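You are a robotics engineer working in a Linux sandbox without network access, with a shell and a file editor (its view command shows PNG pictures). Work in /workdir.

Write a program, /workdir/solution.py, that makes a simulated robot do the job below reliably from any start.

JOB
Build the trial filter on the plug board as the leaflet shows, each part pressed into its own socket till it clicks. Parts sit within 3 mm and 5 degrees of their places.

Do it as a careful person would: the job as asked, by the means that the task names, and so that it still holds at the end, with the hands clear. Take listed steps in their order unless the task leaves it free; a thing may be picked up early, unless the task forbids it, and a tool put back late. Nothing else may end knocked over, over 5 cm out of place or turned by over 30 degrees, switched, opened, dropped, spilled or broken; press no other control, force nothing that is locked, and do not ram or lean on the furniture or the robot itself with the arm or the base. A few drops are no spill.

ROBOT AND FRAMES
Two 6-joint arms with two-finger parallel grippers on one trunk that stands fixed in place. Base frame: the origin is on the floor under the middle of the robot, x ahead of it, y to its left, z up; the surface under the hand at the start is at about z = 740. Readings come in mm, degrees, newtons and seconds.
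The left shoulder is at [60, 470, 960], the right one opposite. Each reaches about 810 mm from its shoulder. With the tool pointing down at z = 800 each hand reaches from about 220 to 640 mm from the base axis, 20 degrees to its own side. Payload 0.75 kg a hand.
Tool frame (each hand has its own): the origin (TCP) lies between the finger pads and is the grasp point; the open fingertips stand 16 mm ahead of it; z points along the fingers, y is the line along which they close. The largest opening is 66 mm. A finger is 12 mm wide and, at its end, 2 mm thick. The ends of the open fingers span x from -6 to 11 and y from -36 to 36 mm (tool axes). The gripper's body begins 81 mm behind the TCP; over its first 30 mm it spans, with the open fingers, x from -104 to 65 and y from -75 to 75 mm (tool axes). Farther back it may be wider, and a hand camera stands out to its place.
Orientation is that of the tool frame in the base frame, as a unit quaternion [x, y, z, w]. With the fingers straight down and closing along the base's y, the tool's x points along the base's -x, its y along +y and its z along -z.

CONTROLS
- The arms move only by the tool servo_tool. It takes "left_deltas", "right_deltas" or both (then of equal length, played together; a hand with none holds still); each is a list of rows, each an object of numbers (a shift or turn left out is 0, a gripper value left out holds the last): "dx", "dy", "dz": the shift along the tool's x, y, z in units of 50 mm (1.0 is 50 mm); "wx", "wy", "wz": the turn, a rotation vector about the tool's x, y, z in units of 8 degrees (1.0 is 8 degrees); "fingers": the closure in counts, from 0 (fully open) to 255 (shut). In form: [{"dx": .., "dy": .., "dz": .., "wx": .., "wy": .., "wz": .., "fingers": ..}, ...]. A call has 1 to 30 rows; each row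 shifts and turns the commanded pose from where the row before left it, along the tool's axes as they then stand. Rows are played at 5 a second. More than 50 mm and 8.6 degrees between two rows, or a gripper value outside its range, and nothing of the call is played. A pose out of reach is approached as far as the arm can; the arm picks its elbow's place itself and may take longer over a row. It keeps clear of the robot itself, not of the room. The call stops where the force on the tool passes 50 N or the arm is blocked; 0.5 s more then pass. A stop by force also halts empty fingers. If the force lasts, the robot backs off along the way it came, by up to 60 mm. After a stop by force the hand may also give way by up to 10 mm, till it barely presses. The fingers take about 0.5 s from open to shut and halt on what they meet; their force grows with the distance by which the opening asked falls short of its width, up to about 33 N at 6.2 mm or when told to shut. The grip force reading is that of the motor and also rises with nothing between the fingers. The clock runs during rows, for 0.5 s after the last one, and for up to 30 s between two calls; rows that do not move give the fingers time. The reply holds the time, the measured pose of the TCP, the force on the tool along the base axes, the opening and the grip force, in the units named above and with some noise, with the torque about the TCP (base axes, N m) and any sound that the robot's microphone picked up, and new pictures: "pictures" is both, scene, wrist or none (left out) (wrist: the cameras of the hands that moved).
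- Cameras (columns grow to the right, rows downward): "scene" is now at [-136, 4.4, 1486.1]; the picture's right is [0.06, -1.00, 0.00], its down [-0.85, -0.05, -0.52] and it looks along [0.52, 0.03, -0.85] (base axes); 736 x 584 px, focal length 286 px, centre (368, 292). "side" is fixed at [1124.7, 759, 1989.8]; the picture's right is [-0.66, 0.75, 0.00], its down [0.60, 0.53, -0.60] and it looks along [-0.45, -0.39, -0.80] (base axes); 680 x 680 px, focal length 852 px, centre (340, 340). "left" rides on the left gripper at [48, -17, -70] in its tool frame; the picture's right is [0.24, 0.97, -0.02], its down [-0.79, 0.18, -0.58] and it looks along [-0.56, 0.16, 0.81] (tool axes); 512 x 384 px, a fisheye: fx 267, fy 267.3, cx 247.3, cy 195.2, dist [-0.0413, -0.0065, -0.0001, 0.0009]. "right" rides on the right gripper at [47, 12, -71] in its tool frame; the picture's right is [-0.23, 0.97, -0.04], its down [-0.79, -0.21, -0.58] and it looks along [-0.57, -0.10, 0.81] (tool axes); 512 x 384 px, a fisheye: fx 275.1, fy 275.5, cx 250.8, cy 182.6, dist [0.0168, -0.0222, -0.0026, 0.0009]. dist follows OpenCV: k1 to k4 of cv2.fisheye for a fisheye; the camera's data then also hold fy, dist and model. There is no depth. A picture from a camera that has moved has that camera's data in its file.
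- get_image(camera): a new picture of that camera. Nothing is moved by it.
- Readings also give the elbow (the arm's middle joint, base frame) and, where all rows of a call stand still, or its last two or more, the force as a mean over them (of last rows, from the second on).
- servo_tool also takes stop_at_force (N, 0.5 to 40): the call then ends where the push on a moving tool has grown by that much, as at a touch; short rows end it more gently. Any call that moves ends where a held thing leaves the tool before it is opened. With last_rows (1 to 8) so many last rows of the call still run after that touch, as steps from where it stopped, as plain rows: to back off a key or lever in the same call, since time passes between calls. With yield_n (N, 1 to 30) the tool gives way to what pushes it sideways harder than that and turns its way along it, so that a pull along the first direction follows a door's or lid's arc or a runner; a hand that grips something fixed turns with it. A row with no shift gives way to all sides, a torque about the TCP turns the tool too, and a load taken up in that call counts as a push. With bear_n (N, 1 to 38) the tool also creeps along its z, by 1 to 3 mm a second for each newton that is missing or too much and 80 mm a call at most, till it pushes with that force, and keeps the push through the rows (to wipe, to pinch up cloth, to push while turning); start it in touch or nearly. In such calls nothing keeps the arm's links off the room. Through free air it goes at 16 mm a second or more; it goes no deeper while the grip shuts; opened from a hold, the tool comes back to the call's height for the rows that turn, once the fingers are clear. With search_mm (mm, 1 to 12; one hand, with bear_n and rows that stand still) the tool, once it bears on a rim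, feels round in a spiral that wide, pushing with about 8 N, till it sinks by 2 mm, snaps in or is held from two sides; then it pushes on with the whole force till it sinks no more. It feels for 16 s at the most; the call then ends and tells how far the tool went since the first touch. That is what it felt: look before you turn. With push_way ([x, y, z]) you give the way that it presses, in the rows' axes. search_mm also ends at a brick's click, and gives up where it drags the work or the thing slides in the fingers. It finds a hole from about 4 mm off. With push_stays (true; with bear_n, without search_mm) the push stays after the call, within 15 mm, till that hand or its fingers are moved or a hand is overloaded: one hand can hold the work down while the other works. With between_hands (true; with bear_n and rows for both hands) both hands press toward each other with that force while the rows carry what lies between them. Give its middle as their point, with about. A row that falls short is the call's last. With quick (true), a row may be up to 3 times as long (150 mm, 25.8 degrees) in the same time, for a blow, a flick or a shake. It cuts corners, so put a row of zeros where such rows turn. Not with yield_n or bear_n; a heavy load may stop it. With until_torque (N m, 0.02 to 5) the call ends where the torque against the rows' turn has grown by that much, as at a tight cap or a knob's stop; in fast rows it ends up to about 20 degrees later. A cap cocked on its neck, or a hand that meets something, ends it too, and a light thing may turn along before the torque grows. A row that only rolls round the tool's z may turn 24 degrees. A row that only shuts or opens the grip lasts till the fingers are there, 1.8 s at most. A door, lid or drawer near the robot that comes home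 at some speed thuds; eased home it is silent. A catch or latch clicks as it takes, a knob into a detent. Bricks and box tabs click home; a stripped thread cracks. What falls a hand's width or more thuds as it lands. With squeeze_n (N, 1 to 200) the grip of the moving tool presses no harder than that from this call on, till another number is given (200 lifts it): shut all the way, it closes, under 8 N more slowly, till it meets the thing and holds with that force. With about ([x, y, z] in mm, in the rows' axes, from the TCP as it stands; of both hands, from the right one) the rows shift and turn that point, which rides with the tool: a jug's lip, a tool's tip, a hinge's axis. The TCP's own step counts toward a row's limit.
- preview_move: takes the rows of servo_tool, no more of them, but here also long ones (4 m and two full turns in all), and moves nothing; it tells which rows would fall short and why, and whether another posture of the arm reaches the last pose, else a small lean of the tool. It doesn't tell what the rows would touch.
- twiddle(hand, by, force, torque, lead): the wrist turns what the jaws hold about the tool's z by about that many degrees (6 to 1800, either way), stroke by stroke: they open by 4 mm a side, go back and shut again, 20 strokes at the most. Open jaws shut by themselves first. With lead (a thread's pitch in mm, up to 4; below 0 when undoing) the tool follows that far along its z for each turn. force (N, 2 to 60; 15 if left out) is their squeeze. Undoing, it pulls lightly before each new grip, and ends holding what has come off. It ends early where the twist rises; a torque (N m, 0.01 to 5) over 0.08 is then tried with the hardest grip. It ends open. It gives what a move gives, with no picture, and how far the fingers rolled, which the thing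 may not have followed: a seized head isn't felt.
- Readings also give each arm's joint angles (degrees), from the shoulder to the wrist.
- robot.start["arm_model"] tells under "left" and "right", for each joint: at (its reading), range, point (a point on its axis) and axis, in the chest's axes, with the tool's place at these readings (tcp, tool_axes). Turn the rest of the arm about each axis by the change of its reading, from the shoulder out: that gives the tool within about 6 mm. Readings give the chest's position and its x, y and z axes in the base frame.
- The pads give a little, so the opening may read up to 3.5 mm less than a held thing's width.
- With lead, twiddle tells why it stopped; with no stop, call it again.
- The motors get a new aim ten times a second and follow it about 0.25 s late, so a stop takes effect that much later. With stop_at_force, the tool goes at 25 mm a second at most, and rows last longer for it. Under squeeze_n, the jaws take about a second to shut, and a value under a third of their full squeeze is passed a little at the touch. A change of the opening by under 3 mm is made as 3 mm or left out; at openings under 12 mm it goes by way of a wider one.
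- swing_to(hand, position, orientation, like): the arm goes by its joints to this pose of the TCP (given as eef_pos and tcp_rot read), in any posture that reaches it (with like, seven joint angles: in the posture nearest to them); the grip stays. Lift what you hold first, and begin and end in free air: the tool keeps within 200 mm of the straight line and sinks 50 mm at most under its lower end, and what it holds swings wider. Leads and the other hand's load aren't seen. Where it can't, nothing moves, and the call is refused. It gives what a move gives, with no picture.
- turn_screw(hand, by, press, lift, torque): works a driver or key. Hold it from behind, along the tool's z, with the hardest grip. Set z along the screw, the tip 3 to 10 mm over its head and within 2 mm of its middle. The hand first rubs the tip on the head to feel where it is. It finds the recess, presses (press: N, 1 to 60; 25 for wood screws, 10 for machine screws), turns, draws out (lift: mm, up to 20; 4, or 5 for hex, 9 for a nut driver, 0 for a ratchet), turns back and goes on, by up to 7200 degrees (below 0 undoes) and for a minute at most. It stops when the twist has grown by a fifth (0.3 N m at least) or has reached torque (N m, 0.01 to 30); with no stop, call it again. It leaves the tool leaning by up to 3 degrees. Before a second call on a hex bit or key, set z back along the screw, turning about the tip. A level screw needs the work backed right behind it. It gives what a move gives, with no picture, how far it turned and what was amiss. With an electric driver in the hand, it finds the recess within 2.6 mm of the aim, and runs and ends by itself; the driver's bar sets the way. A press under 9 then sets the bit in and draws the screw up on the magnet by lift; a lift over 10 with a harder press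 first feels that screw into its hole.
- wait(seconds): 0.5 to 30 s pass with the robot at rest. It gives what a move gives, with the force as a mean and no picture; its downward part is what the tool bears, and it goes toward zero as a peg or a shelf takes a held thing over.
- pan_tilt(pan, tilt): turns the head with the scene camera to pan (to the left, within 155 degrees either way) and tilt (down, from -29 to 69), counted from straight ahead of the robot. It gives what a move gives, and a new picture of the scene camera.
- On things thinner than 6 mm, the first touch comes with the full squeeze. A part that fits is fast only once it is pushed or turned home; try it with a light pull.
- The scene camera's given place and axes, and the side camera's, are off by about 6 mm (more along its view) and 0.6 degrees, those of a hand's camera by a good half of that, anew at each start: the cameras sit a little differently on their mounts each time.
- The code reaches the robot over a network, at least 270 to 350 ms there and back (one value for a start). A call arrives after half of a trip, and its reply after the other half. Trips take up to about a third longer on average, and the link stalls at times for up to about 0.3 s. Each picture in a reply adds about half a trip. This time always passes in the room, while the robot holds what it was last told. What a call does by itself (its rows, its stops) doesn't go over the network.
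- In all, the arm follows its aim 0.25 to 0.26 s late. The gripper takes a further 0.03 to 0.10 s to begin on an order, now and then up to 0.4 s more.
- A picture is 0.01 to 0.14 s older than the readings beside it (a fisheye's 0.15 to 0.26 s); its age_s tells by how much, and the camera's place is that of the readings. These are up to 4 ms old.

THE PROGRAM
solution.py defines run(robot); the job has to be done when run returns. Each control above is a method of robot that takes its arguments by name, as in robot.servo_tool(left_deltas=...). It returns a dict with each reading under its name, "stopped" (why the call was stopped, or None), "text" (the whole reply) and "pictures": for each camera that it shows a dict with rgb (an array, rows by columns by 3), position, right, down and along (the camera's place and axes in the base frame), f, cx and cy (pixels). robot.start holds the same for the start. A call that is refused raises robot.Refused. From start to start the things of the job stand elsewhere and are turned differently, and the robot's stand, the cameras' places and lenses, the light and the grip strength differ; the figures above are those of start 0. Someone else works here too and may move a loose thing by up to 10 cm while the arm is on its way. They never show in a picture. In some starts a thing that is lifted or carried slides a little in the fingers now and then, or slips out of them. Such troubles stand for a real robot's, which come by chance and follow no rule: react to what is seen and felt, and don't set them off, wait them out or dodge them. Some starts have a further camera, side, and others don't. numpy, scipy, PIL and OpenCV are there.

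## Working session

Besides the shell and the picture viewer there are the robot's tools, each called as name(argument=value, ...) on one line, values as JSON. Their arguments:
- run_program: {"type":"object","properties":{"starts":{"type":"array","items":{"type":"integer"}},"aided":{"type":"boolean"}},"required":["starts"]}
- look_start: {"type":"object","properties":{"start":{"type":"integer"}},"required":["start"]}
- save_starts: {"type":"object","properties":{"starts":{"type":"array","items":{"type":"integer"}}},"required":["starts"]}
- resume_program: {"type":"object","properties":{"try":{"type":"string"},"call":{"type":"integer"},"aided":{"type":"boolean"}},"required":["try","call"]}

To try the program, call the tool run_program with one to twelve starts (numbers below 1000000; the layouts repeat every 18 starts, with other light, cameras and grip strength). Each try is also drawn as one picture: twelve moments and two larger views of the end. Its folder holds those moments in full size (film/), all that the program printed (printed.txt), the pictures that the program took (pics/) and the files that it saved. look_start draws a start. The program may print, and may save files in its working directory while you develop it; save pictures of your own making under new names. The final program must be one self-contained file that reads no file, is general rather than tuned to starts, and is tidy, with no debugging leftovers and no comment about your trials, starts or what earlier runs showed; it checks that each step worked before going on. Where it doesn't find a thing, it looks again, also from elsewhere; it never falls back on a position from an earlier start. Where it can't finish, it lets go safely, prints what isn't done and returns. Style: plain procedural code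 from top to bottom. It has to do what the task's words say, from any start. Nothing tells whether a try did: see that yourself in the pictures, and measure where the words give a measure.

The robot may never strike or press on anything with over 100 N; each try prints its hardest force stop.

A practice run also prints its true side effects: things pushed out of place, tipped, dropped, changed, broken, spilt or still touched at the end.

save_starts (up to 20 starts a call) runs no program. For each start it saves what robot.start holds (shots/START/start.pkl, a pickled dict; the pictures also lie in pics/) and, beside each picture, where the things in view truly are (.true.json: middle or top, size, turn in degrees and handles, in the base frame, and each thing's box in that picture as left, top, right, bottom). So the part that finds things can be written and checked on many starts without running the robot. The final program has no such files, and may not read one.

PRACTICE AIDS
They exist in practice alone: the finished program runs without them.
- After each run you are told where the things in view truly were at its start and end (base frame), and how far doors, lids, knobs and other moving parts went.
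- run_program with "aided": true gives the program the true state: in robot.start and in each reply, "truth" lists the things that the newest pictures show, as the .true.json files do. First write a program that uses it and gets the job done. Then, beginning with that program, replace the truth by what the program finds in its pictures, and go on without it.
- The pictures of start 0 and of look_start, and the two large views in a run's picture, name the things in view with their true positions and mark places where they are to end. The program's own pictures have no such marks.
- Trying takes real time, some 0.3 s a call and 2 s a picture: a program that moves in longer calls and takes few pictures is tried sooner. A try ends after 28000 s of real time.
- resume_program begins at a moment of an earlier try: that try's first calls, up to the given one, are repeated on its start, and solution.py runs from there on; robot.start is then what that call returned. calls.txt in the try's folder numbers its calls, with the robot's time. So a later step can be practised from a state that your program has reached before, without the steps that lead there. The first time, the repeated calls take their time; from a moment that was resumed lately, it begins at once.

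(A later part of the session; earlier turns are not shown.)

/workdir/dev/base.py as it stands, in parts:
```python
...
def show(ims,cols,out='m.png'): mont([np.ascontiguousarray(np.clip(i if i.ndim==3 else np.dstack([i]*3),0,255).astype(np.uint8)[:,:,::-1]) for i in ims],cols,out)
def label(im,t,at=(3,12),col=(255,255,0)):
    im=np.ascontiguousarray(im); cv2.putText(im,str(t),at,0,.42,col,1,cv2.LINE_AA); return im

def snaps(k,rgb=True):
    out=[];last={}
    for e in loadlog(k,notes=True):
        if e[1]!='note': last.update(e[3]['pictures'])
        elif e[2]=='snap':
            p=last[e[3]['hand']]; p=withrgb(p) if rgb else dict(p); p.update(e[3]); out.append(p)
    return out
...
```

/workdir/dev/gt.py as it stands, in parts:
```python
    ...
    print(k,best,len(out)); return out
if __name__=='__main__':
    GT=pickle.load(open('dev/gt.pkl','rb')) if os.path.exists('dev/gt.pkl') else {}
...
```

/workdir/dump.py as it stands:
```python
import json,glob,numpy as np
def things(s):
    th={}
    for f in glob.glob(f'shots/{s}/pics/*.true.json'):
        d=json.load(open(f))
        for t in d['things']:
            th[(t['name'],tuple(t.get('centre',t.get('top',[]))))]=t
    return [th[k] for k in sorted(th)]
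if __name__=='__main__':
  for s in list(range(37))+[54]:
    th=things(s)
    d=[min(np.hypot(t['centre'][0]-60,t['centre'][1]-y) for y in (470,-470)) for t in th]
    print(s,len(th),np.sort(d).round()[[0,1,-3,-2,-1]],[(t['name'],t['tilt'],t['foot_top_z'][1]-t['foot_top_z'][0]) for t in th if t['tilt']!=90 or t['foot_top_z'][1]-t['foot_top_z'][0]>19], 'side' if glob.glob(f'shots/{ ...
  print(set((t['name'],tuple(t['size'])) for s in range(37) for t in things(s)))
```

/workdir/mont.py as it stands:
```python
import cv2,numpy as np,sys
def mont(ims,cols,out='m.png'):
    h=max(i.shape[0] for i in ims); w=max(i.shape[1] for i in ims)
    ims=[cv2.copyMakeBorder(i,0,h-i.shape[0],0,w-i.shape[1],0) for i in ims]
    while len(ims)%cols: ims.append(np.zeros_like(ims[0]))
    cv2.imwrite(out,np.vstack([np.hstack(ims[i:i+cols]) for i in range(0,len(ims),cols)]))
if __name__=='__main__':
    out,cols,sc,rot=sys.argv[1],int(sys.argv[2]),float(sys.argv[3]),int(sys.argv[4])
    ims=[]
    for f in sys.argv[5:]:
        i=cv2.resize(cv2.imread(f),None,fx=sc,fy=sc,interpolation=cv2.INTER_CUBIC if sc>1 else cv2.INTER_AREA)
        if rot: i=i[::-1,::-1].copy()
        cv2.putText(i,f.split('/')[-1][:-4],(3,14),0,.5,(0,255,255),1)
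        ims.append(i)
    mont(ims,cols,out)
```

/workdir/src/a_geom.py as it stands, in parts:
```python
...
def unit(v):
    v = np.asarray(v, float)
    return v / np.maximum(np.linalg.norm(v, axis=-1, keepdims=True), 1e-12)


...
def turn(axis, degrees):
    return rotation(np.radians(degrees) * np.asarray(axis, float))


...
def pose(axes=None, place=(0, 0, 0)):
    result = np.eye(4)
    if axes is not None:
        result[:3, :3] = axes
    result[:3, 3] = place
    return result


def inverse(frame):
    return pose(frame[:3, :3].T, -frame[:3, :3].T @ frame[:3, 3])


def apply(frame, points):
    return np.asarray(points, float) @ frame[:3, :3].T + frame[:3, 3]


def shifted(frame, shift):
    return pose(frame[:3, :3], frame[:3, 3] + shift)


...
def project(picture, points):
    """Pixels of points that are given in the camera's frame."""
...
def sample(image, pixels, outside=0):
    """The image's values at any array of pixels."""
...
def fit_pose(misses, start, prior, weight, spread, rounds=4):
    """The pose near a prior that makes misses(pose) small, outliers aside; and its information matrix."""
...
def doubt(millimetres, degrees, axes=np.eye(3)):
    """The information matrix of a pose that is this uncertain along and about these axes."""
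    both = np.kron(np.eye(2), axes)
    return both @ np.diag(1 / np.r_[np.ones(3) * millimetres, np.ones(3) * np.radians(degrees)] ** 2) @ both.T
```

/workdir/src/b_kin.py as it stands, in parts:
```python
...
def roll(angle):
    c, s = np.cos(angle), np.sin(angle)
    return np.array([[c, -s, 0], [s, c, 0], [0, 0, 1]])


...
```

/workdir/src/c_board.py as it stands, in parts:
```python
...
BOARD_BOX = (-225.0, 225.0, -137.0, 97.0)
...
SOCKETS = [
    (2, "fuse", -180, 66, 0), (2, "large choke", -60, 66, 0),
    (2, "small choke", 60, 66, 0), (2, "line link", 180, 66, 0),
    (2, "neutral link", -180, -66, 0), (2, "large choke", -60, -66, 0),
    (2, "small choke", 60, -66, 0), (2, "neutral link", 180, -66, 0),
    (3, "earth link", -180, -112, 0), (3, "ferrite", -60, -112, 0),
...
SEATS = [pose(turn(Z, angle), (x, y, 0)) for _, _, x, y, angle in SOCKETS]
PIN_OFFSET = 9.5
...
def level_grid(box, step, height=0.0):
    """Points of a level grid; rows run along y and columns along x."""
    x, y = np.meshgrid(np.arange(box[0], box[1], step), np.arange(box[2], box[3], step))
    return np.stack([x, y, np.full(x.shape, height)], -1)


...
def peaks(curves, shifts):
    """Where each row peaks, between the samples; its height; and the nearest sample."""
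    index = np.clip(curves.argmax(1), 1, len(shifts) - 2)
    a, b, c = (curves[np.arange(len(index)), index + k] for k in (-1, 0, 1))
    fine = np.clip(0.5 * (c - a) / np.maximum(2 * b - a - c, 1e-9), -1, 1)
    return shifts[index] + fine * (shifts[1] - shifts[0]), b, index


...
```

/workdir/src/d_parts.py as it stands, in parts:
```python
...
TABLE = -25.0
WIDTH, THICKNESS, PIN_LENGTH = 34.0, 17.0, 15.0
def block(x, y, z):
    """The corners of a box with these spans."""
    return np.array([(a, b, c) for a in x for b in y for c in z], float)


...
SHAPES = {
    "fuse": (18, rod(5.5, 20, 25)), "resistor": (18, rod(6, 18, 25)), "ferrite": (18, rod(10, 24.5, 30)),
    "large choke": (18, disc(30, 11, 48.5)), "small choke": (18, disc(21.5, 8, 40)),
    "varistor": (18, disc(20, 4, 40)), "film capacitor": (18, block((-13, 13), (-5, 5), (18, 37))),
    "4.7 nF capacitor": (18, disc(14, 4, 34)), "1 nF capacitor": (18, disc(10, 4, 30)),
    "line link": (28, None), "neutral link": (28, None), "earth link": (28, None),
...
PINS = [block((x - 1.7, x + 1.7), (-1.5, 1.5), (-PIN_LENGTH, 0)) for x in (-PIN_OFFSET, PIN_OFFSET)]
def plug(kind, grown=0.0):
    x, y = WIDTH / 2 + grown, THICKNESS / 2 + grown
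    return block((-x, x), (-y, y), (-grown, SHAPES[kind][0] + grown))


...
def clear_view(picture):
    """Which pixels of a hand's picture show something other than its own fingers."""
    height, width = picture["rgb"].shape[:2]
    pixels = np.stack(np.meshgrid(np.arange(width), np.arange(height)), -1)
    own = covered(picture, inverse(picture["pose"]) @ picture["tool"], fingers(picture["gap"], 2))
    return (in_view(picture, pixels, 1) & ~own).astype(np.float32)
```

View /workdir/m.png

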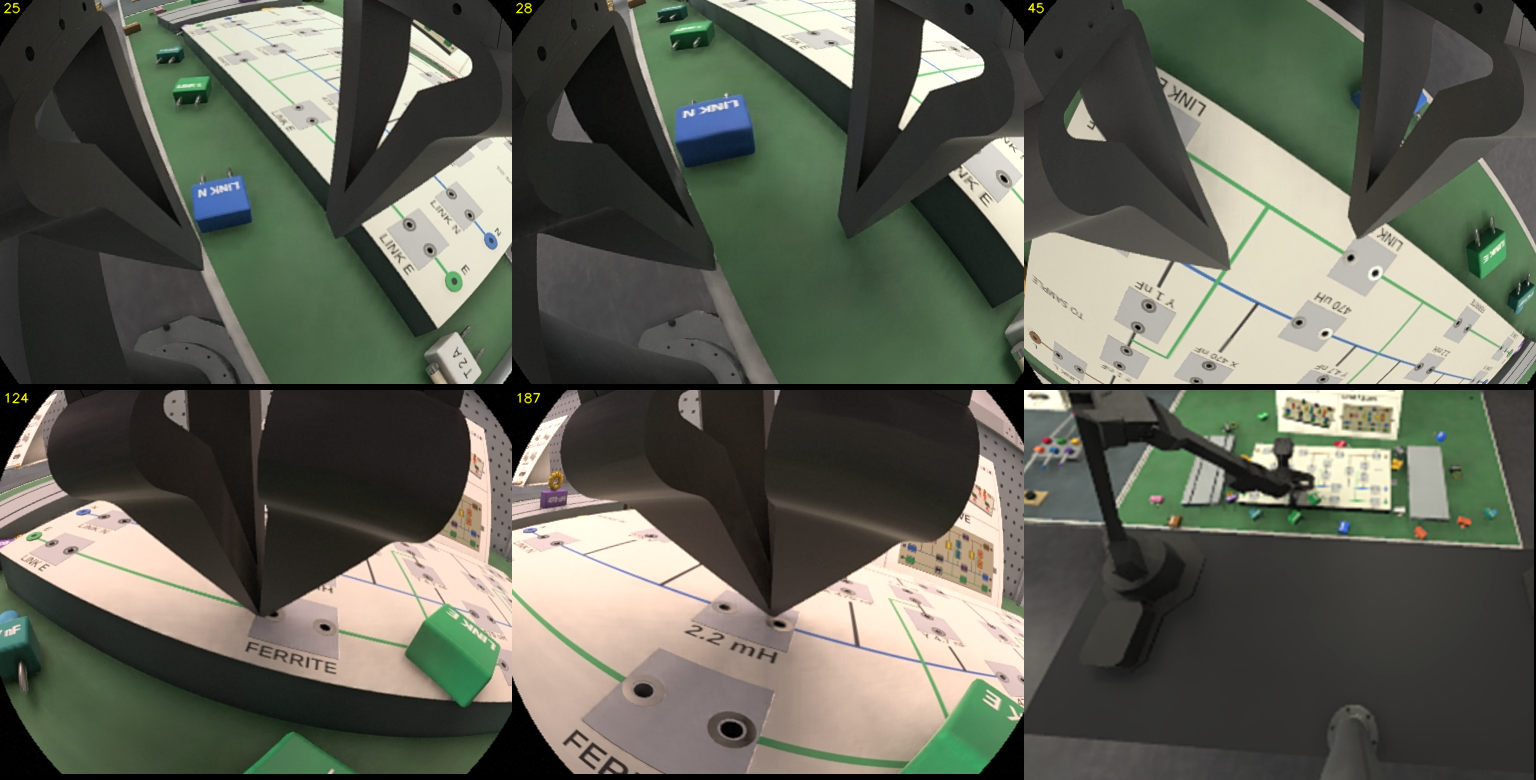

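```bash
cd /workdir
cat > dev/t16.py <<'E'
from base import *
GT=pickle.load(open('dev/gt.pkl','rb'))
rows={}
def vals(p,pts):
    px=project(p,apply(inverse(p['pose']),pts)); ok=sample(p['clear'],px)>.99; return sample(p['rgb'].astype(np.float32),px[ok])
lg=lambda v:np.log(v+12)
f=lambda v:np.array([v[0]-v[1],v[2]-v[1],v.mean()])
G=level_grid((-560,560,-205,300),10,TABLE).reshape(-1,3); G=G[(np.abs(G[:,0])>420)|(G[:,1]<-160)|((G[:,1]>170)&(np.abs(G[:,0])>280))]
pads=np.concatenate([apply(s,[(x,y,0) for x in (-8,0,8) for y in(-10,10)]) for s in SEATS]); wh=np.array([(x,y,0) for x in range(-200,200,10) for y in (-90,35)])
for s in GT:
    S=snaps((10,s))[:30]; M=[]
    for p in S:
        p['clear']=clear_view(p); v=vals(p,G); v=v[v[:,1]>1.12*v[:,0]]; p['mat']=lg(np.median(v,0)); b=vals(p,pads)
        if len(b)>30: M.append(np.r_[f(p['mat']),f(lg(np.median(b,0))),f(p['mat']-lg(np.median(b,0))),np.median(vals(p,wh),0)])
    M=np.array(M); print(s,np.median(M,0),'\n  ',M.std(0)[:9]); ref=np.median(M,0)[6:9]
    for i,(k,P,t) in enumerate(GT[s]):
        if t['tilt']<45: continue
        H=SHAPES[k][0]; C=[]
        for p in S:
            v=vals(p,apply(P,[(x,8.5,z) for x in(-12,-6,0,6,12) for z in ((2.7,15.3) if H==18 else (18,23))])); d=p['pose'][:3,3]-P[:3,3]
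            if len(v)==10 and np.linalg.norm(d)<400 and unit(d)[2]>.7: C.append(f(lg(np.median(v,0))-p['mat'])+ref)
        if C: rows.setdefault(k,[]).append(np.r_[np.median(C,0),np.std(C,0)])
for k,v in rows.items(): v=np.array(v); print(f'{k:15}',len(v),v[:,:3].mean(0),v[:,:3].std(0),v[:,3:].mean(0))
E
python3 dev/t16.py
```

```text
0 [ -0.26  -0.37   4.6    0.14  -0.04   5.31  -0.36  -0.33  -0.73 239.94 222.18 199.66] 
   [0.05 0.02 0.1  0.06 0.01 0.07 0.02 0.02 0.1 ]
1 [ -0.29  -0.05   5.08  -0.01   0.04   5.42  -0.28  -0.09  -0.34 244.03 252.25 244.82] 
   [0.05 0.02 0.12 0.04 0.02 0.1  0.02 0.01 0.06]
2 [ -0.39  -0.11   4.79  -0.01   0.02   5.3   -0.38  -0.13  -0.53 241.51 243.31 240.42] 
   [0.05 0.04 0.13 0.01 0.01 0.11 0.04 0.02 0.06]
4 [ -0.36  -0.13   4.71   0.03   0.07   5.44  -0.39  -0.21  -0.71 252.75 246.18 248.05] 
   [0.01 0.02 0.1  0.01 0.01 0.08 0.02 0.02 0.05]
5 [ -0.3   -0.13   4.77   0.04   0.05   5.3   -0.34  -0.17  -0.53 202.37 187.79 185.41] 
   [0.03 0.01 0.17 0.   0.03 0.15 0.03 0.02 0.05]
28 [ -0.43  -0.25   4.82  -0.08  -0.04   5.42  -0.35  -0.21  -0.6  236.49 242.1  219.04] 
   [0.07 0.04 0.1  0.04 0.01 0.05 0.03 0.03 0.08]
earth link      17 [-0.81 -0.57 -0.61] [0.1  0.11 0.09] [0.03 0.01 0.04]
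ferrite         6 [-0.03 -0.01 -0.11] [0.03 0.01 0.13] [0.01 0.01 0.04]
film capacitor  12 [ 0.07 -0.86 -0.21] [0.06 0.24 0.1 ] [0.04 0.24 0.07]
fuse            6 [-0.   -0.04  0.08] [0.05 0.03 0.11] [0.01 0.01 0.07]
large choke     11 [-0.03 -0.03 -1.18] [0.03 0.02 0.11] [0.02 0.01 0.05]
line link       5 [ 0.36 -0.39 -0.68] [0.07 0.14 0.1 ] [0.02 0.01 0.05]
neutral link    10 [-0.5   0.48 -0.57] [0.09 0.08 0.09] [0.03 0.03 0.07]
resistor        6 [ 0.28  0.11 -0.03] [0.11 0.05 0.11] [0.03 0.01 0.01]
small choke     11 [ 0.32  0.6  -0.44] [0.05 0.07 0.07] [0.02 0.03 0.03]
varistor        5 [ 1.03 -0.13 -0.68] [0.2  0.27 0.11] [0.02 0.01 0.04]
```

```bash
cd /workdir && cat > src/e_see.py <<'E'


# ---------------------------------------------------------------- fitting a part's outline to pictures

ROUNDING = 1.2
RIM, CREASE, PIN, COMPONENT = range(4)
LYING = np.array([X, Z, -Y]).T
ON_END = np.array([Z, X, Y]).T


def plug_edges(height):
    """Points along the axes of a plug's rounded edges, their ways, and the normals of the faces beside them."""
    half = np.array([WIDTH, THICKNESS, height]) / 2 - ROUNDING
    rows = []
    for way, a, b in ((X, Y, Z), (Y, Z, X), (Z, X, Y)):
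        length = half @ way - 1.8
        rows += [(half * (i * a + j * b) + along * way + height / 2 * Z, way, i * a, j * b)
                 for i in (-1, 1) for j in (-1, 1) for along in np.linspace(-length, length, int(length / 2.4) + 1)]
    return np.array(rows).transpose(1, 0, 2)


EDGES = {height: plug_edges(height) for height in (18, 28)}
PIN_POINTS = np.array([(x, 0, z) for x in (-PIN_OFFSET, PIN_OFFSET) for z in (-4, -8, -12)])


def behind(eye, points, solid, margin=0.0):
    """Which points the box round a solid hides from the eye."""
    with np.errstate(divide="ignore", invalid="ignore"):
        low, high = ((corner - eye) / (points - eye) for corner in (solid.min(0) - margin, solid.max(0) + margin))
    return np.maximum(np.minimum(low, high).max(-1), 0) < np.minimum(np.maximum(low, high).min(-1), 1)


def outline(kind, eye, bare=False):
    """The edges of a part that an eye sees: points, outward ways and what they belong to."""
    height, component = SHAPES[kind]
    points, ways, first, second = EDGES[height]
    sight = unit(eye - points)
    facing = np.sort([np.sum(sight * first, 1), np.sum(sight * second, 1)], 0)
    normals = unit(np.cross(ways, sight))
    normals *= np.where(np.sum(normals * (first + second), 1) < 0, -1, 1)[:, None]
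    groups = np.where(facing[0] > 0, CREASE, RIM)
    points = points + ROUNDING * np.where(groups[:, None] == RIM, normals, unit(first + second))
    keep = (facing[1] > 0) & ((facing[0] <= 0) | (facing[0] > 0.22))
    if component is not None:
        keep &= ~behind(eye, points, component) & ~(behind(points - 60 * sight, points, component) & (groups == RIM))
    pieces = [(points[keep], normals[keep], groups[keep])]
    across = unit(np.cross(Z, eye - PIN_POINTS))
    extras = [(PIN_POINTS + 1.6 * way, way, PIN) for way in (across, -across)]
    if component is not None and not bare:
        ahead = unit(component.mean(0) - eye)
        side = unit(np.cross(ahead, X + 0.013 * Y))
        flat = (component @ np.array([side, np.cross(ahead, side)]).T).astype(np.float32)
        ring = component[cv2.convexHull(flat, returnPoints=False).ravel()]
        sides = np.roll(ring, -1, 0) - ring
        lengths = np.linalg.norm(np.cross(sides, ahead), axis=1)
        marks = np.interp((np.arange(16) + 0.5) / 16, np.r_[0, np.cumsum(lengths)] / lengths.sum(), np.arange(len(ring) + 1))
        index = marks.astype(int)
        extras.append((ring[index] + (marks % 1)[:, None] * sides[index], unit(np.cross(sides[index], ahead)), COMPONENT))
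    for points, normals, group in extras:
        keep = ~behind(eye, points, plug(kind), 1.0)
        pieces.append((points[keep], normals[keep], np.full(keep.sum(), group)))
    return [np.concatenate(values) for values in zip(*pieces)]


def tones_of(rgb):
    """Colours as redness, blueness and brightness, in which a change of light is only a shift."""
    mix = np.array([[1, -1, 0], [0, -1, 1], [1 / 3, 1 / 3, 1 / 3]], np.float32)
    return np.log(cv2.GaussianBlur(rgb.astype(np.float32), (0, 0), 0.5) + 12) @ mix.T


def contrast(a, b):
    square = (a - b) ** 2 @ np.array([1, 1, 0.7], np.float32)
    return square / (square + 0.16 ** 2)


def likeness(tones, colour):
    """How well these tones can be lit or shaded faces of one colour."""
    slack = 0.1 + 0.15 * np.linalg.norm(colour[..., :2], axis=-1)
    return np.exp(-0.5 * ((tones - colour) ** 2 @ np.array([1, 1, 0.05], np.float32)) / slack ** 2)


def edge_scores(picture, kind, frame, shifts, bare=False, colour=None):
    """How well a part's outline fits, from 0 to 1, at this pose with each of these shifts."""
    view = inverse(picture["pose"]) @ frame
    points, normals, groups = outline(kind, inverse(view)[:3, 3], bare)
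    depth = max(1.5, np.linalg.norm(view[:3, 3]) / 160)
    pixels = project(picture, apply(view, [points - depth * normals, points + depth * normals]))
    places = project(picture, apply(inverse(picture["pose"]), frame[:3, 3] + np.r_[[np.zeros(3)], shifts]))
    pixels = pixels[:, None] + (places[1:] - places[0])[:, None]
    inside, outside = sample(picture["tones"], pixels) - picture["grey"]
    seen = sample(picture["clear"], pixels[1]) * np.array([1, 0.3, 0.6, 0.7])[groups]
    rim = groups == RIM
    colour = inside[:, rim].mean(1, keepdims=True) if colour is None else colour
    fits = contrast(inside, outside)
    fits[:, groups <= CREASE] *= likeness(inside[:, groups <= CREASE], colour)
    fits[:, rim] *= 1 - 0.5 * likeness(outside[:, rim], colour)
    return np.sum(fits * seen, 1) / np.maximum(seen.sum(1), 0.5 * len(points))


def centred(kind, axes, place):
    """The pose of a part with the middle of its plug at this place."""
    return pose(axes, place) @ pose(place=-SHAPES[kind][0] / 2 * Z)


def middle_of(kind, frame):
    return apply(frame, SHAPES[kind][0] / 2 * Z)


def best_pose(pictures, kind, frames, shifts, **options):
    """The best of these poses with any of these shifts, after its score."""
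    scores = np.mean([[edge_scores(p, kind, frame, shifts, **options) for frame in frames] for p in pictures], 0)
    i, j = np.unravel_index(scores.argmax(), scores.shape)
    return scores[i, j], shifted(frames[i], shifts[j])


def score_of(pictures, kind, frame, **options):
    return best_pose(pictures, kind, [frame], np.zeros((1, 3)), **options)[0]


def plug_colour(pictures, kind, frame):
    """The colour of the plug's face that is turned most to each camera, clear of its label."""
    half = np.array([WIDTH, THICKNESS, SHAPES[kind][0]]) / 2
    grid = block(*[(-1, -0.5, 0, 0.5, 1)] * 3)
    colours = []
    for picture in pictures:
        view = inverse(picture["pose"]) @ frame
        sight = unit(inverse(view)[:3, 3] - half * Z) * (0.7, 1, 0.7)
        axis = np.abs(sight).argmax()
        rim = grid[(grid[:, axis] == np.sign(sight[axis])) & (np.sum(np.abs(grid) == 1, 1) > 1)]
        pixels = project(picture, apply(view, rim * (half - 2.6 * (np.arange(3) != axis)) + half * Z))
        colours.append(np.median(sample(picture["tones"], pixels), 0) - picture["grey"])
    return np.median(colours, 0)


def match_edges(picture, kind, frame, reach):
    """Finds the plug's edges within reach (mm) of where this pose has them."""
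    view = inverse(picture["pose"]) @ frame
    points, normals, groups = outline(kind, inverse(view)[:3, 3])
    pixels = project(picture, apply(view, points))
    across = project(picture, apply(view, points + normals)) - pixels
    scale = np.linalg.norm(across, axis=1).mean()
    across = unit(across)
    steps = np.arange(-int(2 * reach * scale) - 5, int(2 * reach * scale) + 6) / 2
    lines = pixels[:, None] + steps[:, None] * across[:, None]
    sideways = (across[:, ::-1] * (1, -1))[:, None] * 0.8 * scale
    tones = sum(sample(picture["tones"], lines + k * sideways) for k in (-1, 0, 1)) / 3 - picture["grey"]
    strength = np.sqrt((tones[:, 5:-1] - tones[:, 1:-5]) ** 2 @ (1, 1, 0.5))
    like = likeness(tones, plug_colour([picture], kind, frame))
    trust = np.where(groups[:, None] == RIM, like[:, :-6] * (1 - 0.6 * like[:, 6:]), 1)
    trust = trust * np.exp(-0.5 * (steps[3:-3] / steps[-4]) ** 2)
    ridge = strength >= ndimage.maximum_filter1d(strength, 3, axis=1)
    index = np.argmax(ridge * np.sqrt(strength) * trust, 1)
    shift, peak, _ = peaks(strength * (np.abs(np.arange(strength.shape[1]) - index[:, None]) < 2), steps[3:-3])
    found = pixels + shift[:, None] * across
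    keep = (peak > 0.05) & (np.abs(shift) < steps[-4] - 0.3) & (sample(picture["clear"], found) > 0.9)
    return points[keep], found[keep], (across * np.array([1, 0.5, 0.4, 0.4])[groups, None])[keep]


def refine(pictures, kind, frame, weight, prior=None):
    """The pose near this one whose edges fit the pictures best; weight tells how firm the prior is."""
    prior = frame if prior is None else prior
    views = [inverse(picture["pose"]) for picture in pictures]
    for reach, spread in ((3, 1.5), (2, 0.9), (1.2, 0.7)):
        matches = [match_edges(picture, kind, frame, reach) for picture in pictures]

        def misses(trial):
            return np.concatenate([np.sum((project(picture, apply(view @ trial, points)) - found) * across, 1)
                                   for picture, view, (points, found, across) in zip(pictures, views, matches)])

        frame, _ = fit_pose(misses, frame, prior, weight, spread, rounds=3)
    return frame


# ---------------------------------------------------------------- finding the things on the bench

BENCH_BOX = (-580.0, 580.0, -216.0, 330.0)
RACK_SIZE = np.array([110.0, 280.0, 23.0])
LEAFLET_WIDTH = 420.0
# The tones of the plugs against the grey of the board's pads.
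COLOURS = {
    "fuse": (0, -0.04, 0.08), "resistor": (0.28, 0.11, -0.03), "ferrite": (-0.03, -0.01, -0.15),
    "large choke": (-0.03, -0.03, -1.18), "small choke": (0.32, 0.6, -0.44), "varistor": (1.03, -0.13, -0.68),
    "film capacitor": (0.07, -0.86, -0.21), "4.7 nF capacitor": (-0.7, 0.05, -0.55),
    "1 nF capacitor": (0.5, -0.55, -0.35), "line link": (0.36, -0.39, -0.68),
    "neutral link": (-0.5, 0.48, -0.57), "earth link": (-0.81, -0.57, -0.61),
}


def within(box, points, margin=0.0):
    x, y = points[..., 0], points[..., 1]
    return (x > box[0] - margin) & (x < box[1] + margin) & (y > box[2] - margin) & (y < box[3] + margin)


def tones_at(picture, points):
    pixels = project(picture, apply(inverse(picture["pose"]), points))
    return sample(picture["tones"], pixels[sample(picture["clear"], pixels) > 0.9])


def develop(job, picture):
    """Gives a picture its tones, its clear pixels and the tone that the board's grey has in its light."""
    picture["tones"], picture["clear"] = tones_of(picture["rgb"]), clear_view(picture)
    bench = level_grid(BENCH_BOX, 10, TABLE)
    mat = tones_at(picture, bench[~within((-240, 240, -150, 999), bench) & within(BENCH_BOX, bench, -12)])
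    pads = tones_at(picture, np.concatenate([apply(seat, block((-8, 0, 8), (-11, 11), (0,))) for seat in SEATS]))
    picture["pads"] = np.median(pads, 0) if len(pads) > 30 else None
    picture["mat"] = np.median(mat[mat[:, 0] < np.percentile(mat[:, 0], 15) + 0.1], 0) if len(mat) > 30 else job.mat + 5.3 * Z
    picture["grey"] = (picture["mat"] - job.mat).astype(np.float32)


def view_quality(picture, points):
    """How closely and how steeply a picture shows these points; 0 where it doesn't."""
    local = apply(inverse(picture["pose"]), points)
    rise = np.maximum(picture["pose"][2, 3] - points[..., 2], 0)
    return sample(picture["clear"], project(picture, local)) * 300 * rise / np.sum(local ** 2, -1)


def best_views(pictures, place, count):
    ring = place + block((-20, 0, 20), (-20, 0, 20), (0,))
    quality = np.array([np.mean(view_quality(picture, ring) ** 0.25) for picture in pictures])
    return [pictures[i] for i in np.argsort(-quality)[:count] if quality[i] > max(0.5, 0.8 * quality.max())]


def bench_map(pictures, grid):
    """The tones of a level grid, each point from the pictures that show it best; and where it is seen."""
    total, weights = np.zeros(grid.shape), np.full(grid.shape[:2] + (1,), 1e-12)
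    for picture in pictures:
        weight = view_quality(picture, grid)[..., None] ** 5
        total += weight * (sample(picture["tones"], project(picture, apply(inverse(picture["pose"]), grid))) - picture["grey"])
        weights += weight
    return (total / weights).astype(np.float32), weights[..., 0] > 0.2 ** 5


def find_oblong(pale, grid, half, allowed, angles, open_back=False):
    """The pose of the pale oblong of this size with mat round it."""
    step = grid[0, 1, 0] - grid[0, 0, 0]
    reach = step * int((np.hypot(*half) + 15) / step)
    patch = level_grid((-reach, reach + 1, -reach, reach + 1), step)
    best = (-np.inf, None)
    for angle in angles:
        local = (patch @ turn(Z, angle))[..., :2]
        out = np.max(np.abs(local) - half, -1)
        wanted = np.clip(-out / step, -1, 1) * np.where(out < -14, 0.2, out < 14) * (local[..., 1] < (0 if open_back else np.inf))
        score = np.where(allowed, cv2.filter2D(pale - 0.5, -1, wanted.astype(np.float32)), -np.inf)
        if score.max() > best[0]:
            best = (score.max(), pose(turn(Z, angle), grid.reshape(-1, 3)[score.argmax()] * (1, 1, 0) + TABLE * Z))
    return best[1]


def find_furniture(job, pictures):
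    """Finds the two racks and the foot of the leaflet."""
    def pale(grid):
        tones, seen = bench_map(pictures, grid)
        greyness = 1 - tones[..., :2] @ job.mat[:2] / (job.mat[:2] @ job.mat[:2])
        return (np.clip(2 * greyness - 0.5, 0, 1) * (tones[..., 2] > -0.6) * seen).astype(np.float32)

    grid = level_grid(BENCH_BOX, 2.0, TABLE + RACK_SIZE[2])
    image = pale(grid) * ~within(BOARD_BOX, grid, 6)
    job.racks = [find_oblong(image, grid, RACK_SIZE[:2] / 2, (side * grid[..., 0] > 275) & (grid[..., 1] < 150),
                             np.arange(-40, 40.1, 1)) for side in (-1, 1)]
    grid = level_grid(BENCH_BOX, 3.0, TABLE)
    image = pale(grid) * ~within(BOARD_BOX, grid, 12)
    job.leaflet = find_oblong(image, grid, np.array([LEAFLET_WIDTH / 2, 25]), within((-150, 150, 125, 320), grid),
                              np.arange(-30, 30.1, 1), open_back=True) @ pose(place=-25 * Y)


def on_rack(job, points, margin=0.0):
    box = np.repeat(RACK_SIZE[:2] / 2, 2) * (-1, 1, -1, 1)
    return np.any([within(box, apply(inverse(rack), points), margin) for rack in job.racks], 0)


def ground(job, place, margin=0.0):
    """The height of what lies under a place."""
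    if within(BOARD_BOX, place, margin):
        return 0.0
    return TABLE + RACK_SIZE[2] * on_rack(job, place, margin)


def blots(job, pictures):
    """The places where something stands out from the mat, the racks or the board, the plainest first."""
    found = []
    for height in (TABLE + 13, 14):
        grid = level_grid(np.add(BENCH_BOX, (0, 0, -10, 0)), 2.0, height)
        tones, seen = bench_map(pictures, grid)
        if height < 0:
            oddness = (tones - job.mat) ** 2 @ (1, 1, 0.12)
            seen &= ~within(BOARD_BOX, grid, 3) & ~on_rack(job, grid, 3)
            seen &= ~within((-LEAFLET_WIDTH / 2, LEAFLET_WIDTH / 2, 8, 400), apply(inverse(job.leaflet), grid), 6)
        else:
            oddness = (tones + 0.05 * Z) ** 2 @ (1, 1, 0.3)
            seen &= within(BOARD_BOX, grid) | on_rack(job, grid)
        image = cv2.GaussianBlur(seen * oddness / (oddness + 0.05), (0, 0), 3.5)
        tops = (image == ndimage.maximum_filter(image, 13)) & (image > 0.25)
        found += zip(image[tops], grid[tops])
    return [place for _, place in sorted(found, key=lambda item: -item[0])]


def stances(job, kind, place):
    """The ways in which a part can rest at a place, the likeliest first: lists of poses."""
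    def spun(axes, height, sweep=360):
        return [centred(kind, turn(Z, angle) @ axes, (*place[:2], height)) for angle in range(0, sweep, 10)]

    floor, half = ground(job, place), SHAPES[kind][0] / 2
    ways = [spun(LYING, floor + THICKNESS / 2), spun(ON_END, floor + WIDTH / 2)]
    if floor > TABLE:
        ways.insert(0, spun(np.eye(3), floor + half, 180))
    if SHAPES[kind][1] is None:
        ways.append(spun(turn(X, 180), floor + half, 180))
    return ways


def colour_cost(colour, kind):
    """How unlike a kind's usual colour this one is; cameras differ most in how strong they show it."""
    usual = np.array(COLOURS[kind])
    scatter = np.diag([0.07, 0.07, 0.14]) ** 2 + np.outer(usual, usual) * 0.2 ** 2
    scatter[:2, :2] += np.eye(2) * (0.16 * np.linalg.norm(usual[:2])) ** 2
    return (colour - usual) @ np.linalg.solve(scatter, colour - usual)


def sighting(job, pictures, place):
    """The best fitting plug near a place: its pose, its colour and what speaks for each kind."""
    views = best_views(pictures, place, 4)
    shifts = level_grid((-18, 19, -18, 19), 2.25).reshape(-1, 3)
    best = (0, None, None)
    for rank in range(4):
        for kind in ("fuse", "line link"):
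            for frames in stances(job, kind, place)[rank:rank + 1] if views and best[0] < 0.6 else []:
                frame = best_pose(views[:2], kind, frames, shifts, bare=True)[1]
                frame = refine(views, kind, frame, doubt((4, 4, 1.5), (3, 3, 8)))
                best = max(best, (score_of(views, kind, frame, bare=True), kind, frame), key=lambda item: item[0])
    score, shape, frame = best
    if score < 0.3:
        return None
    colour = plug_colour(views, shape, frame)
    merits = {kind: score_of(views, kind, frame) - 0.08 * np.log1p(colour_cost(colour, kind) / 4) for kind in SHAPES}
    return SimpleNamespace(pose=frame, colour=colour, merits=merits, middle=middle_of(shape, frame), score=score)


def sightings(job, pictures, known=()):
    """The plugs that the pictures show, apart from those at known places."""
    found = []
    for place in blots(job, pictures)[:70]:
        sure = [thing.middle for thing in found if max(thing.merits.values()) > 0.5]
        if all(np.linalg.norm((place - other)[:2]) > 22 for other in [*known, *sure]):
            found += [thing for thing in [sighting(job, pictures, place)] if thing]
    kept = []
    for thing in sorted(found, key=lambda thing: -max(thing.merits.values())):
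        if all(np.linalg.norm((thing.middle - other)[:2]) > 24 for other in [*known, *(k.middle for k in kept)]):
            kept.append(thing)
    return kept
E
sed -i 's/fingers(picture\["gap"\], 2))/fingers(max(picture["gap"], 42), 2))/' src/d_parts.py
cat > dev/t17.py <<'E'
from base import *
from scipy.optimize import linear_sum_assignment
GT=pickle.load(open('dev/gt.pkl','rb'))
def drawpart(im,f,kind,P,col=(255,0,0)):
    for s in [plug(kind),*PINS]+([SHAPES[kind][1]] if SHAPES[kind][1] is not None else []):
        cv2.polylines(im,[np.round(cv2.convexHull(f(apply(P,s)).astype(np.float32))*8).astype(np.int32)],True,col,1,cv2.LINE_AA,3)
def load(k):
    S=snaps(k)[:30]; job=SimpleNamespace(mat=np.array([-.35,-.2,-.55]))
    for p in S: develop(job,p)
    job.mat=np.median([p['mat']-p['pads'] for p in S if p['pads'] is not None],0)
    for p in S: p['grey']=(p['mat']-job.mat).astype(np.float32)
    return job,S
def untone(t): return np.clip(np.exp(t@np.linalg.inv(np.array([[1,-1,0],[0,-1,1],[1/3,1/3,1/3]])).T+5.3)-12,0,255).astype(np.uint8)
if __name__=='__main__':
  ims=[]
  for s in map(int,sys.argv[2:]):
    t=time.time(); job,S=load((int(sys.argv[1]),s)); find_furniture(job,S); t1=time.time(); F=sightings(job,S); t2=time.time()
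    kinds=[k for _,k,*_ in SOCKETS]; M=np.array([[f.merits[k] for k in kinds] for f in F]); I,J=linear_sum_assignment(-M)
    print(s,f'{t1-t:.1f}s {t2-t1:.1f}s blots',len(blots(job,S)),'found',len(F),'merits',np.sort(M[I,J])[[0,1,2,10,-1]],'rest',[round(M[i].max(),2) for i in range(len(F)) if i not in I][:4])
    err=[]
    for k,P,tt in GT.get(s,[]):
        d=[(np.linalg.norm((F[i].pose-P)[:2,3]),np.degrees(np.arccos(min(1,F[i].pose[:3,2]@P[:3,2]))),F[i].pose[2,3]-P[2,3]) for i,j in zip(I,J) if kinds[j]==k]; d=min(d) if d else (99,99,0); err.append(d)
        if d[0]>3 or d[1]>8: print('   off',k,np.array(d),P[:2,3],tt['tilt'])
    print('   median',np.median(err,0))
    for i,j in zip(I,J):
        if 'nF' in kinds[j]: print('   ',kinds[j],F[i].colour,M[i,j].round(2),end='')
        if max(F[i].merits,key=F[i].merits.get)!=kinds[j]: print('   second choice',kinds[j],max(F[i].merits,key=F[i].merits.get))
    print()
    G=level_grid((-590,590,-235,330),1.25,-8)[::-1]; im=np.ascontiguousarray(untone(bench_map(S,G)[0])); f=lambda P:np.c_[P[:,0]+590,G[0,0,1]-P[:,1]]/1.25
    for i in range(len(F)):
        k=kinds[J[list(I).index(i)]] if i in I else max(F[i].merits,key=F[i].merits.get); drawpart(im,f,k,F[i].pose,(255,0,0) if i in I else (0,0,255))
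    for r in job.racks: cv2.polylines(im,[cv2.convexHull(f(apply(r,block((-55,55),(-140,140),(0,)))).astype(np.int32))],True,(255,255,0))
    cv2.polylines(im,[f(apply(job.leaflet,[(-210,0,0),(210,0,0)])).astype(np.int32)],False,(255,0,255),1)
    ims.append(label(im,s))
  show(ims,2)
E
python3 dev/t17.py 10 0 1 2 4 5 28
```

```text
0 1.9s 28.3s blots 86 found 48 merits [0.27 0.3  0.4  0.69 0.83] rest [np.float64(0.42), np.float64(0.37), np.float64(0.36), np.float64(0.36)]
   off large choke [743.56  90.56  10.  ] [435.81  48.73] 90
   off large choke [ 17.96 179.21  -1.73] [-360.08  175.34] 90
   off small choke [162.67  87.81 -10.33] [-324.78   17.91] 0
   off varistor [274.95 115.85  23.86] [ 68.42 118.13] 90
   median [ 0.98  1.93 -0.3 ]
    4.7 nF capacitor [-0.77 -0.06 -0.68] 0.8    1 nF capacitor [ 0.46 -0.3  -0.37] 0.77    1 nF capacitor [ 0.49 -0.33 -0.41] 0.77    4.7 nF capacitor [-0.67 -0.09 -0.59] 0.61   second choice varistor fuse
   second choice small choke film capacitor

1 2.0s 28.0s blots 87 found 48 merits [0.28 0.36 0.36 0.58 0.79] rest [np.float64(0.45), np.float64(0.4), np.float64(0.39), np.float64(0.37)]
   off ferrite [190.24  32.45   0.92] [172.67 157.86] 90
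   off large choke [ 17.28 178.19  -1.7 ] [-238.25  144.21] 90
   off large choke [490.03 174.5   -1.7 ] [261.55 224.4 ] 90
   off line link [649.89 108.8    8.47] [-24.41 156.82] 90
   off neutral link [ 61.93  84.9  -11.38] [ 308.65 -104.73] 0
   off small choke [ 18.12 178.57  -0.6 ] [-407.86  134.92] 90
   off small choke [ 19.65 175.81  -0.35] [-327.94  259.28] 90
   off varistor [14.44 71.32  0.35] [ 89.98 163.79] 90
   median [ 8.23 18.79 -0.49]
    1 nF capacitor [ 0.32 -0.67 -0.39] 0.69    1 nF capacitor [ 0.28 -0.56 -0.28] 0.62   second choice resistor fuse
    4.7 nF capacitor [-0.63  0.09 -0.43] 0.58   second choice ferrite 1 nF capacitor
   second choice small choke resistor
    4.7 nF capacitor [-0.39  0.52 -0.51] 0.44   second choice line link large choke
   second choice neutral link fuse

2 1.9s 28.2s blots 105 found 45 merits [0.26 0.4  0.47 0.65 0.78] rest [np.float64(0.49), np.float64(0.43), np.float64(0.43), np.float64(0.43)]
   off large choke [ 18.03 178.29  -0.88] [ 291.8  -179.11] 90
   off large choke [742.51  77.69  -0.88] [-418.22  -33.53] 90
   off neutral link [235.45 150.45   6.9 ] [401.52 231.42] 90
   off small choke [ 15.77 173.89  -0.27] [-259.04  -81.56] 90
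   median [ 2.05  3.03 -0.28]
    1 nF capacitor [ 0.24 -0.41 -0.2 ] 0.69    4.7 nF capacitor [-0.88  0.02 -0.55] 0.66    1 nF capacitor [ 0.2  -0.37 -0.22] 0.63    4.7 nF capacitor [-0.6   0.01 -0.44] 0.6   second choice neutral link fuse

4 2.1s 30.6s blots 83 found 50 merits [0.32 0.36 0.54 0.63 0.76] rest [np.float64(0.49), np.float64(0.46), np.float64(0.45), np.float64(0.45)]
   off film capacitor [18.67 79.76 -0.82] [365.66 207.45] 90
   off neutral link [ 77.46 175.12  -0.4 ] [ 283.93 -172.54] 90
   off small choke [ 19.02 176.78  -0.23] [-382.35  196.13] 90
   median [ 0.64  1.9  -0.31]
    1 nF capacitor [ 0.3  -0.7  -0.49] 0.67    4.7 nF capacitor [-0.71  0.09 -0.61] 0.63    4.7 nF capacitor [-0.73  0.09 -0.56] 0.63    1 nF capacitor [ 0.22 -0.58 -0.46] 0.59   second choice neutral link ferrite

5 2.1s 27.8s blots 75 found 46 merits [0.35 0.35 0.35 0.7  0.82] rest [np.float64(0.48), np.float64(0.44), np.float64(0.42), np.float64(0.42)]
   off earth link [ 77.34  90.48 -11.64] [-339.52 -131.04] 0
   off earth link [381.77 135.32  -0.32] [-473.09  151.98] 90
   off large choke [744.95 162.64   0.43] [443.31 227.02] 90
   off varistor [ 18.19 178.69   0.2 ] [306.71 202.  ] 90
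   median [ 0.98  2.58 -0.36]
    1 nF capacitor [ 0.52 -0.49 -0.36] 0.82    1 nF capacitor [ 0.5  -0.41 -0.31] 0.82    4.7 nF capacitor [-0.75 -0.04 -0.6 ] 0.64    4.7 nF capacitor [-0.68 -0.08 -0.48] 0.62   second choice varistor 1 nF capacitor
   second choice large choke film capacitor
   second choice earth link ferrite

28 2.0s 29.1s blots 92 found 50 merits [0.27 0.28 0.3  0.67 0.79] rest [np.float64(0.42), np.float64(0.39), np.float64(0.39), np.float64(0.36)]
   off earth link [10.03  5.35 -0.79] [-476.78   54.34] 90
   off earth link [34.26 69.42 22.09] [-216.1   122.96] 90
   off earth link [170.29  12.59  22.09] [-333.74  204.93] 90
   off large choke [ 18.87 176.27  -0.44] [ 351.   -222.88] 97
   off large choke [825.24  34.09  -0.44] [-481.23 -100.86] 90
   off neutral link [ 3.36 14.8   8.26] [265.55   3.56] 90
   off small choke [ 18.02 176.8    1.09] [-301.65 -180.58] 90
   off varistor [781.61  17.34  -1.02] [413.07 -29.59] 90
   median [2.68 5.62 0.05]
    1 nF capacitor [ 0.36 -0.65 -0.4 ] 0.74    4.7 nF capacitor [-0.87 -0.03 -0.62] 0.69    1 nF capacitor [ 0.23 -0.52 -0.24] 0.68    4.7 nF capacitor [-0.91 -0.03 -0.44] 0.63   second choice earth link fuse
   second choice varistor 4.7 nF capacitor
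   second choice earth link 4.7 nF capacitor
   second choice earth link fuse
```

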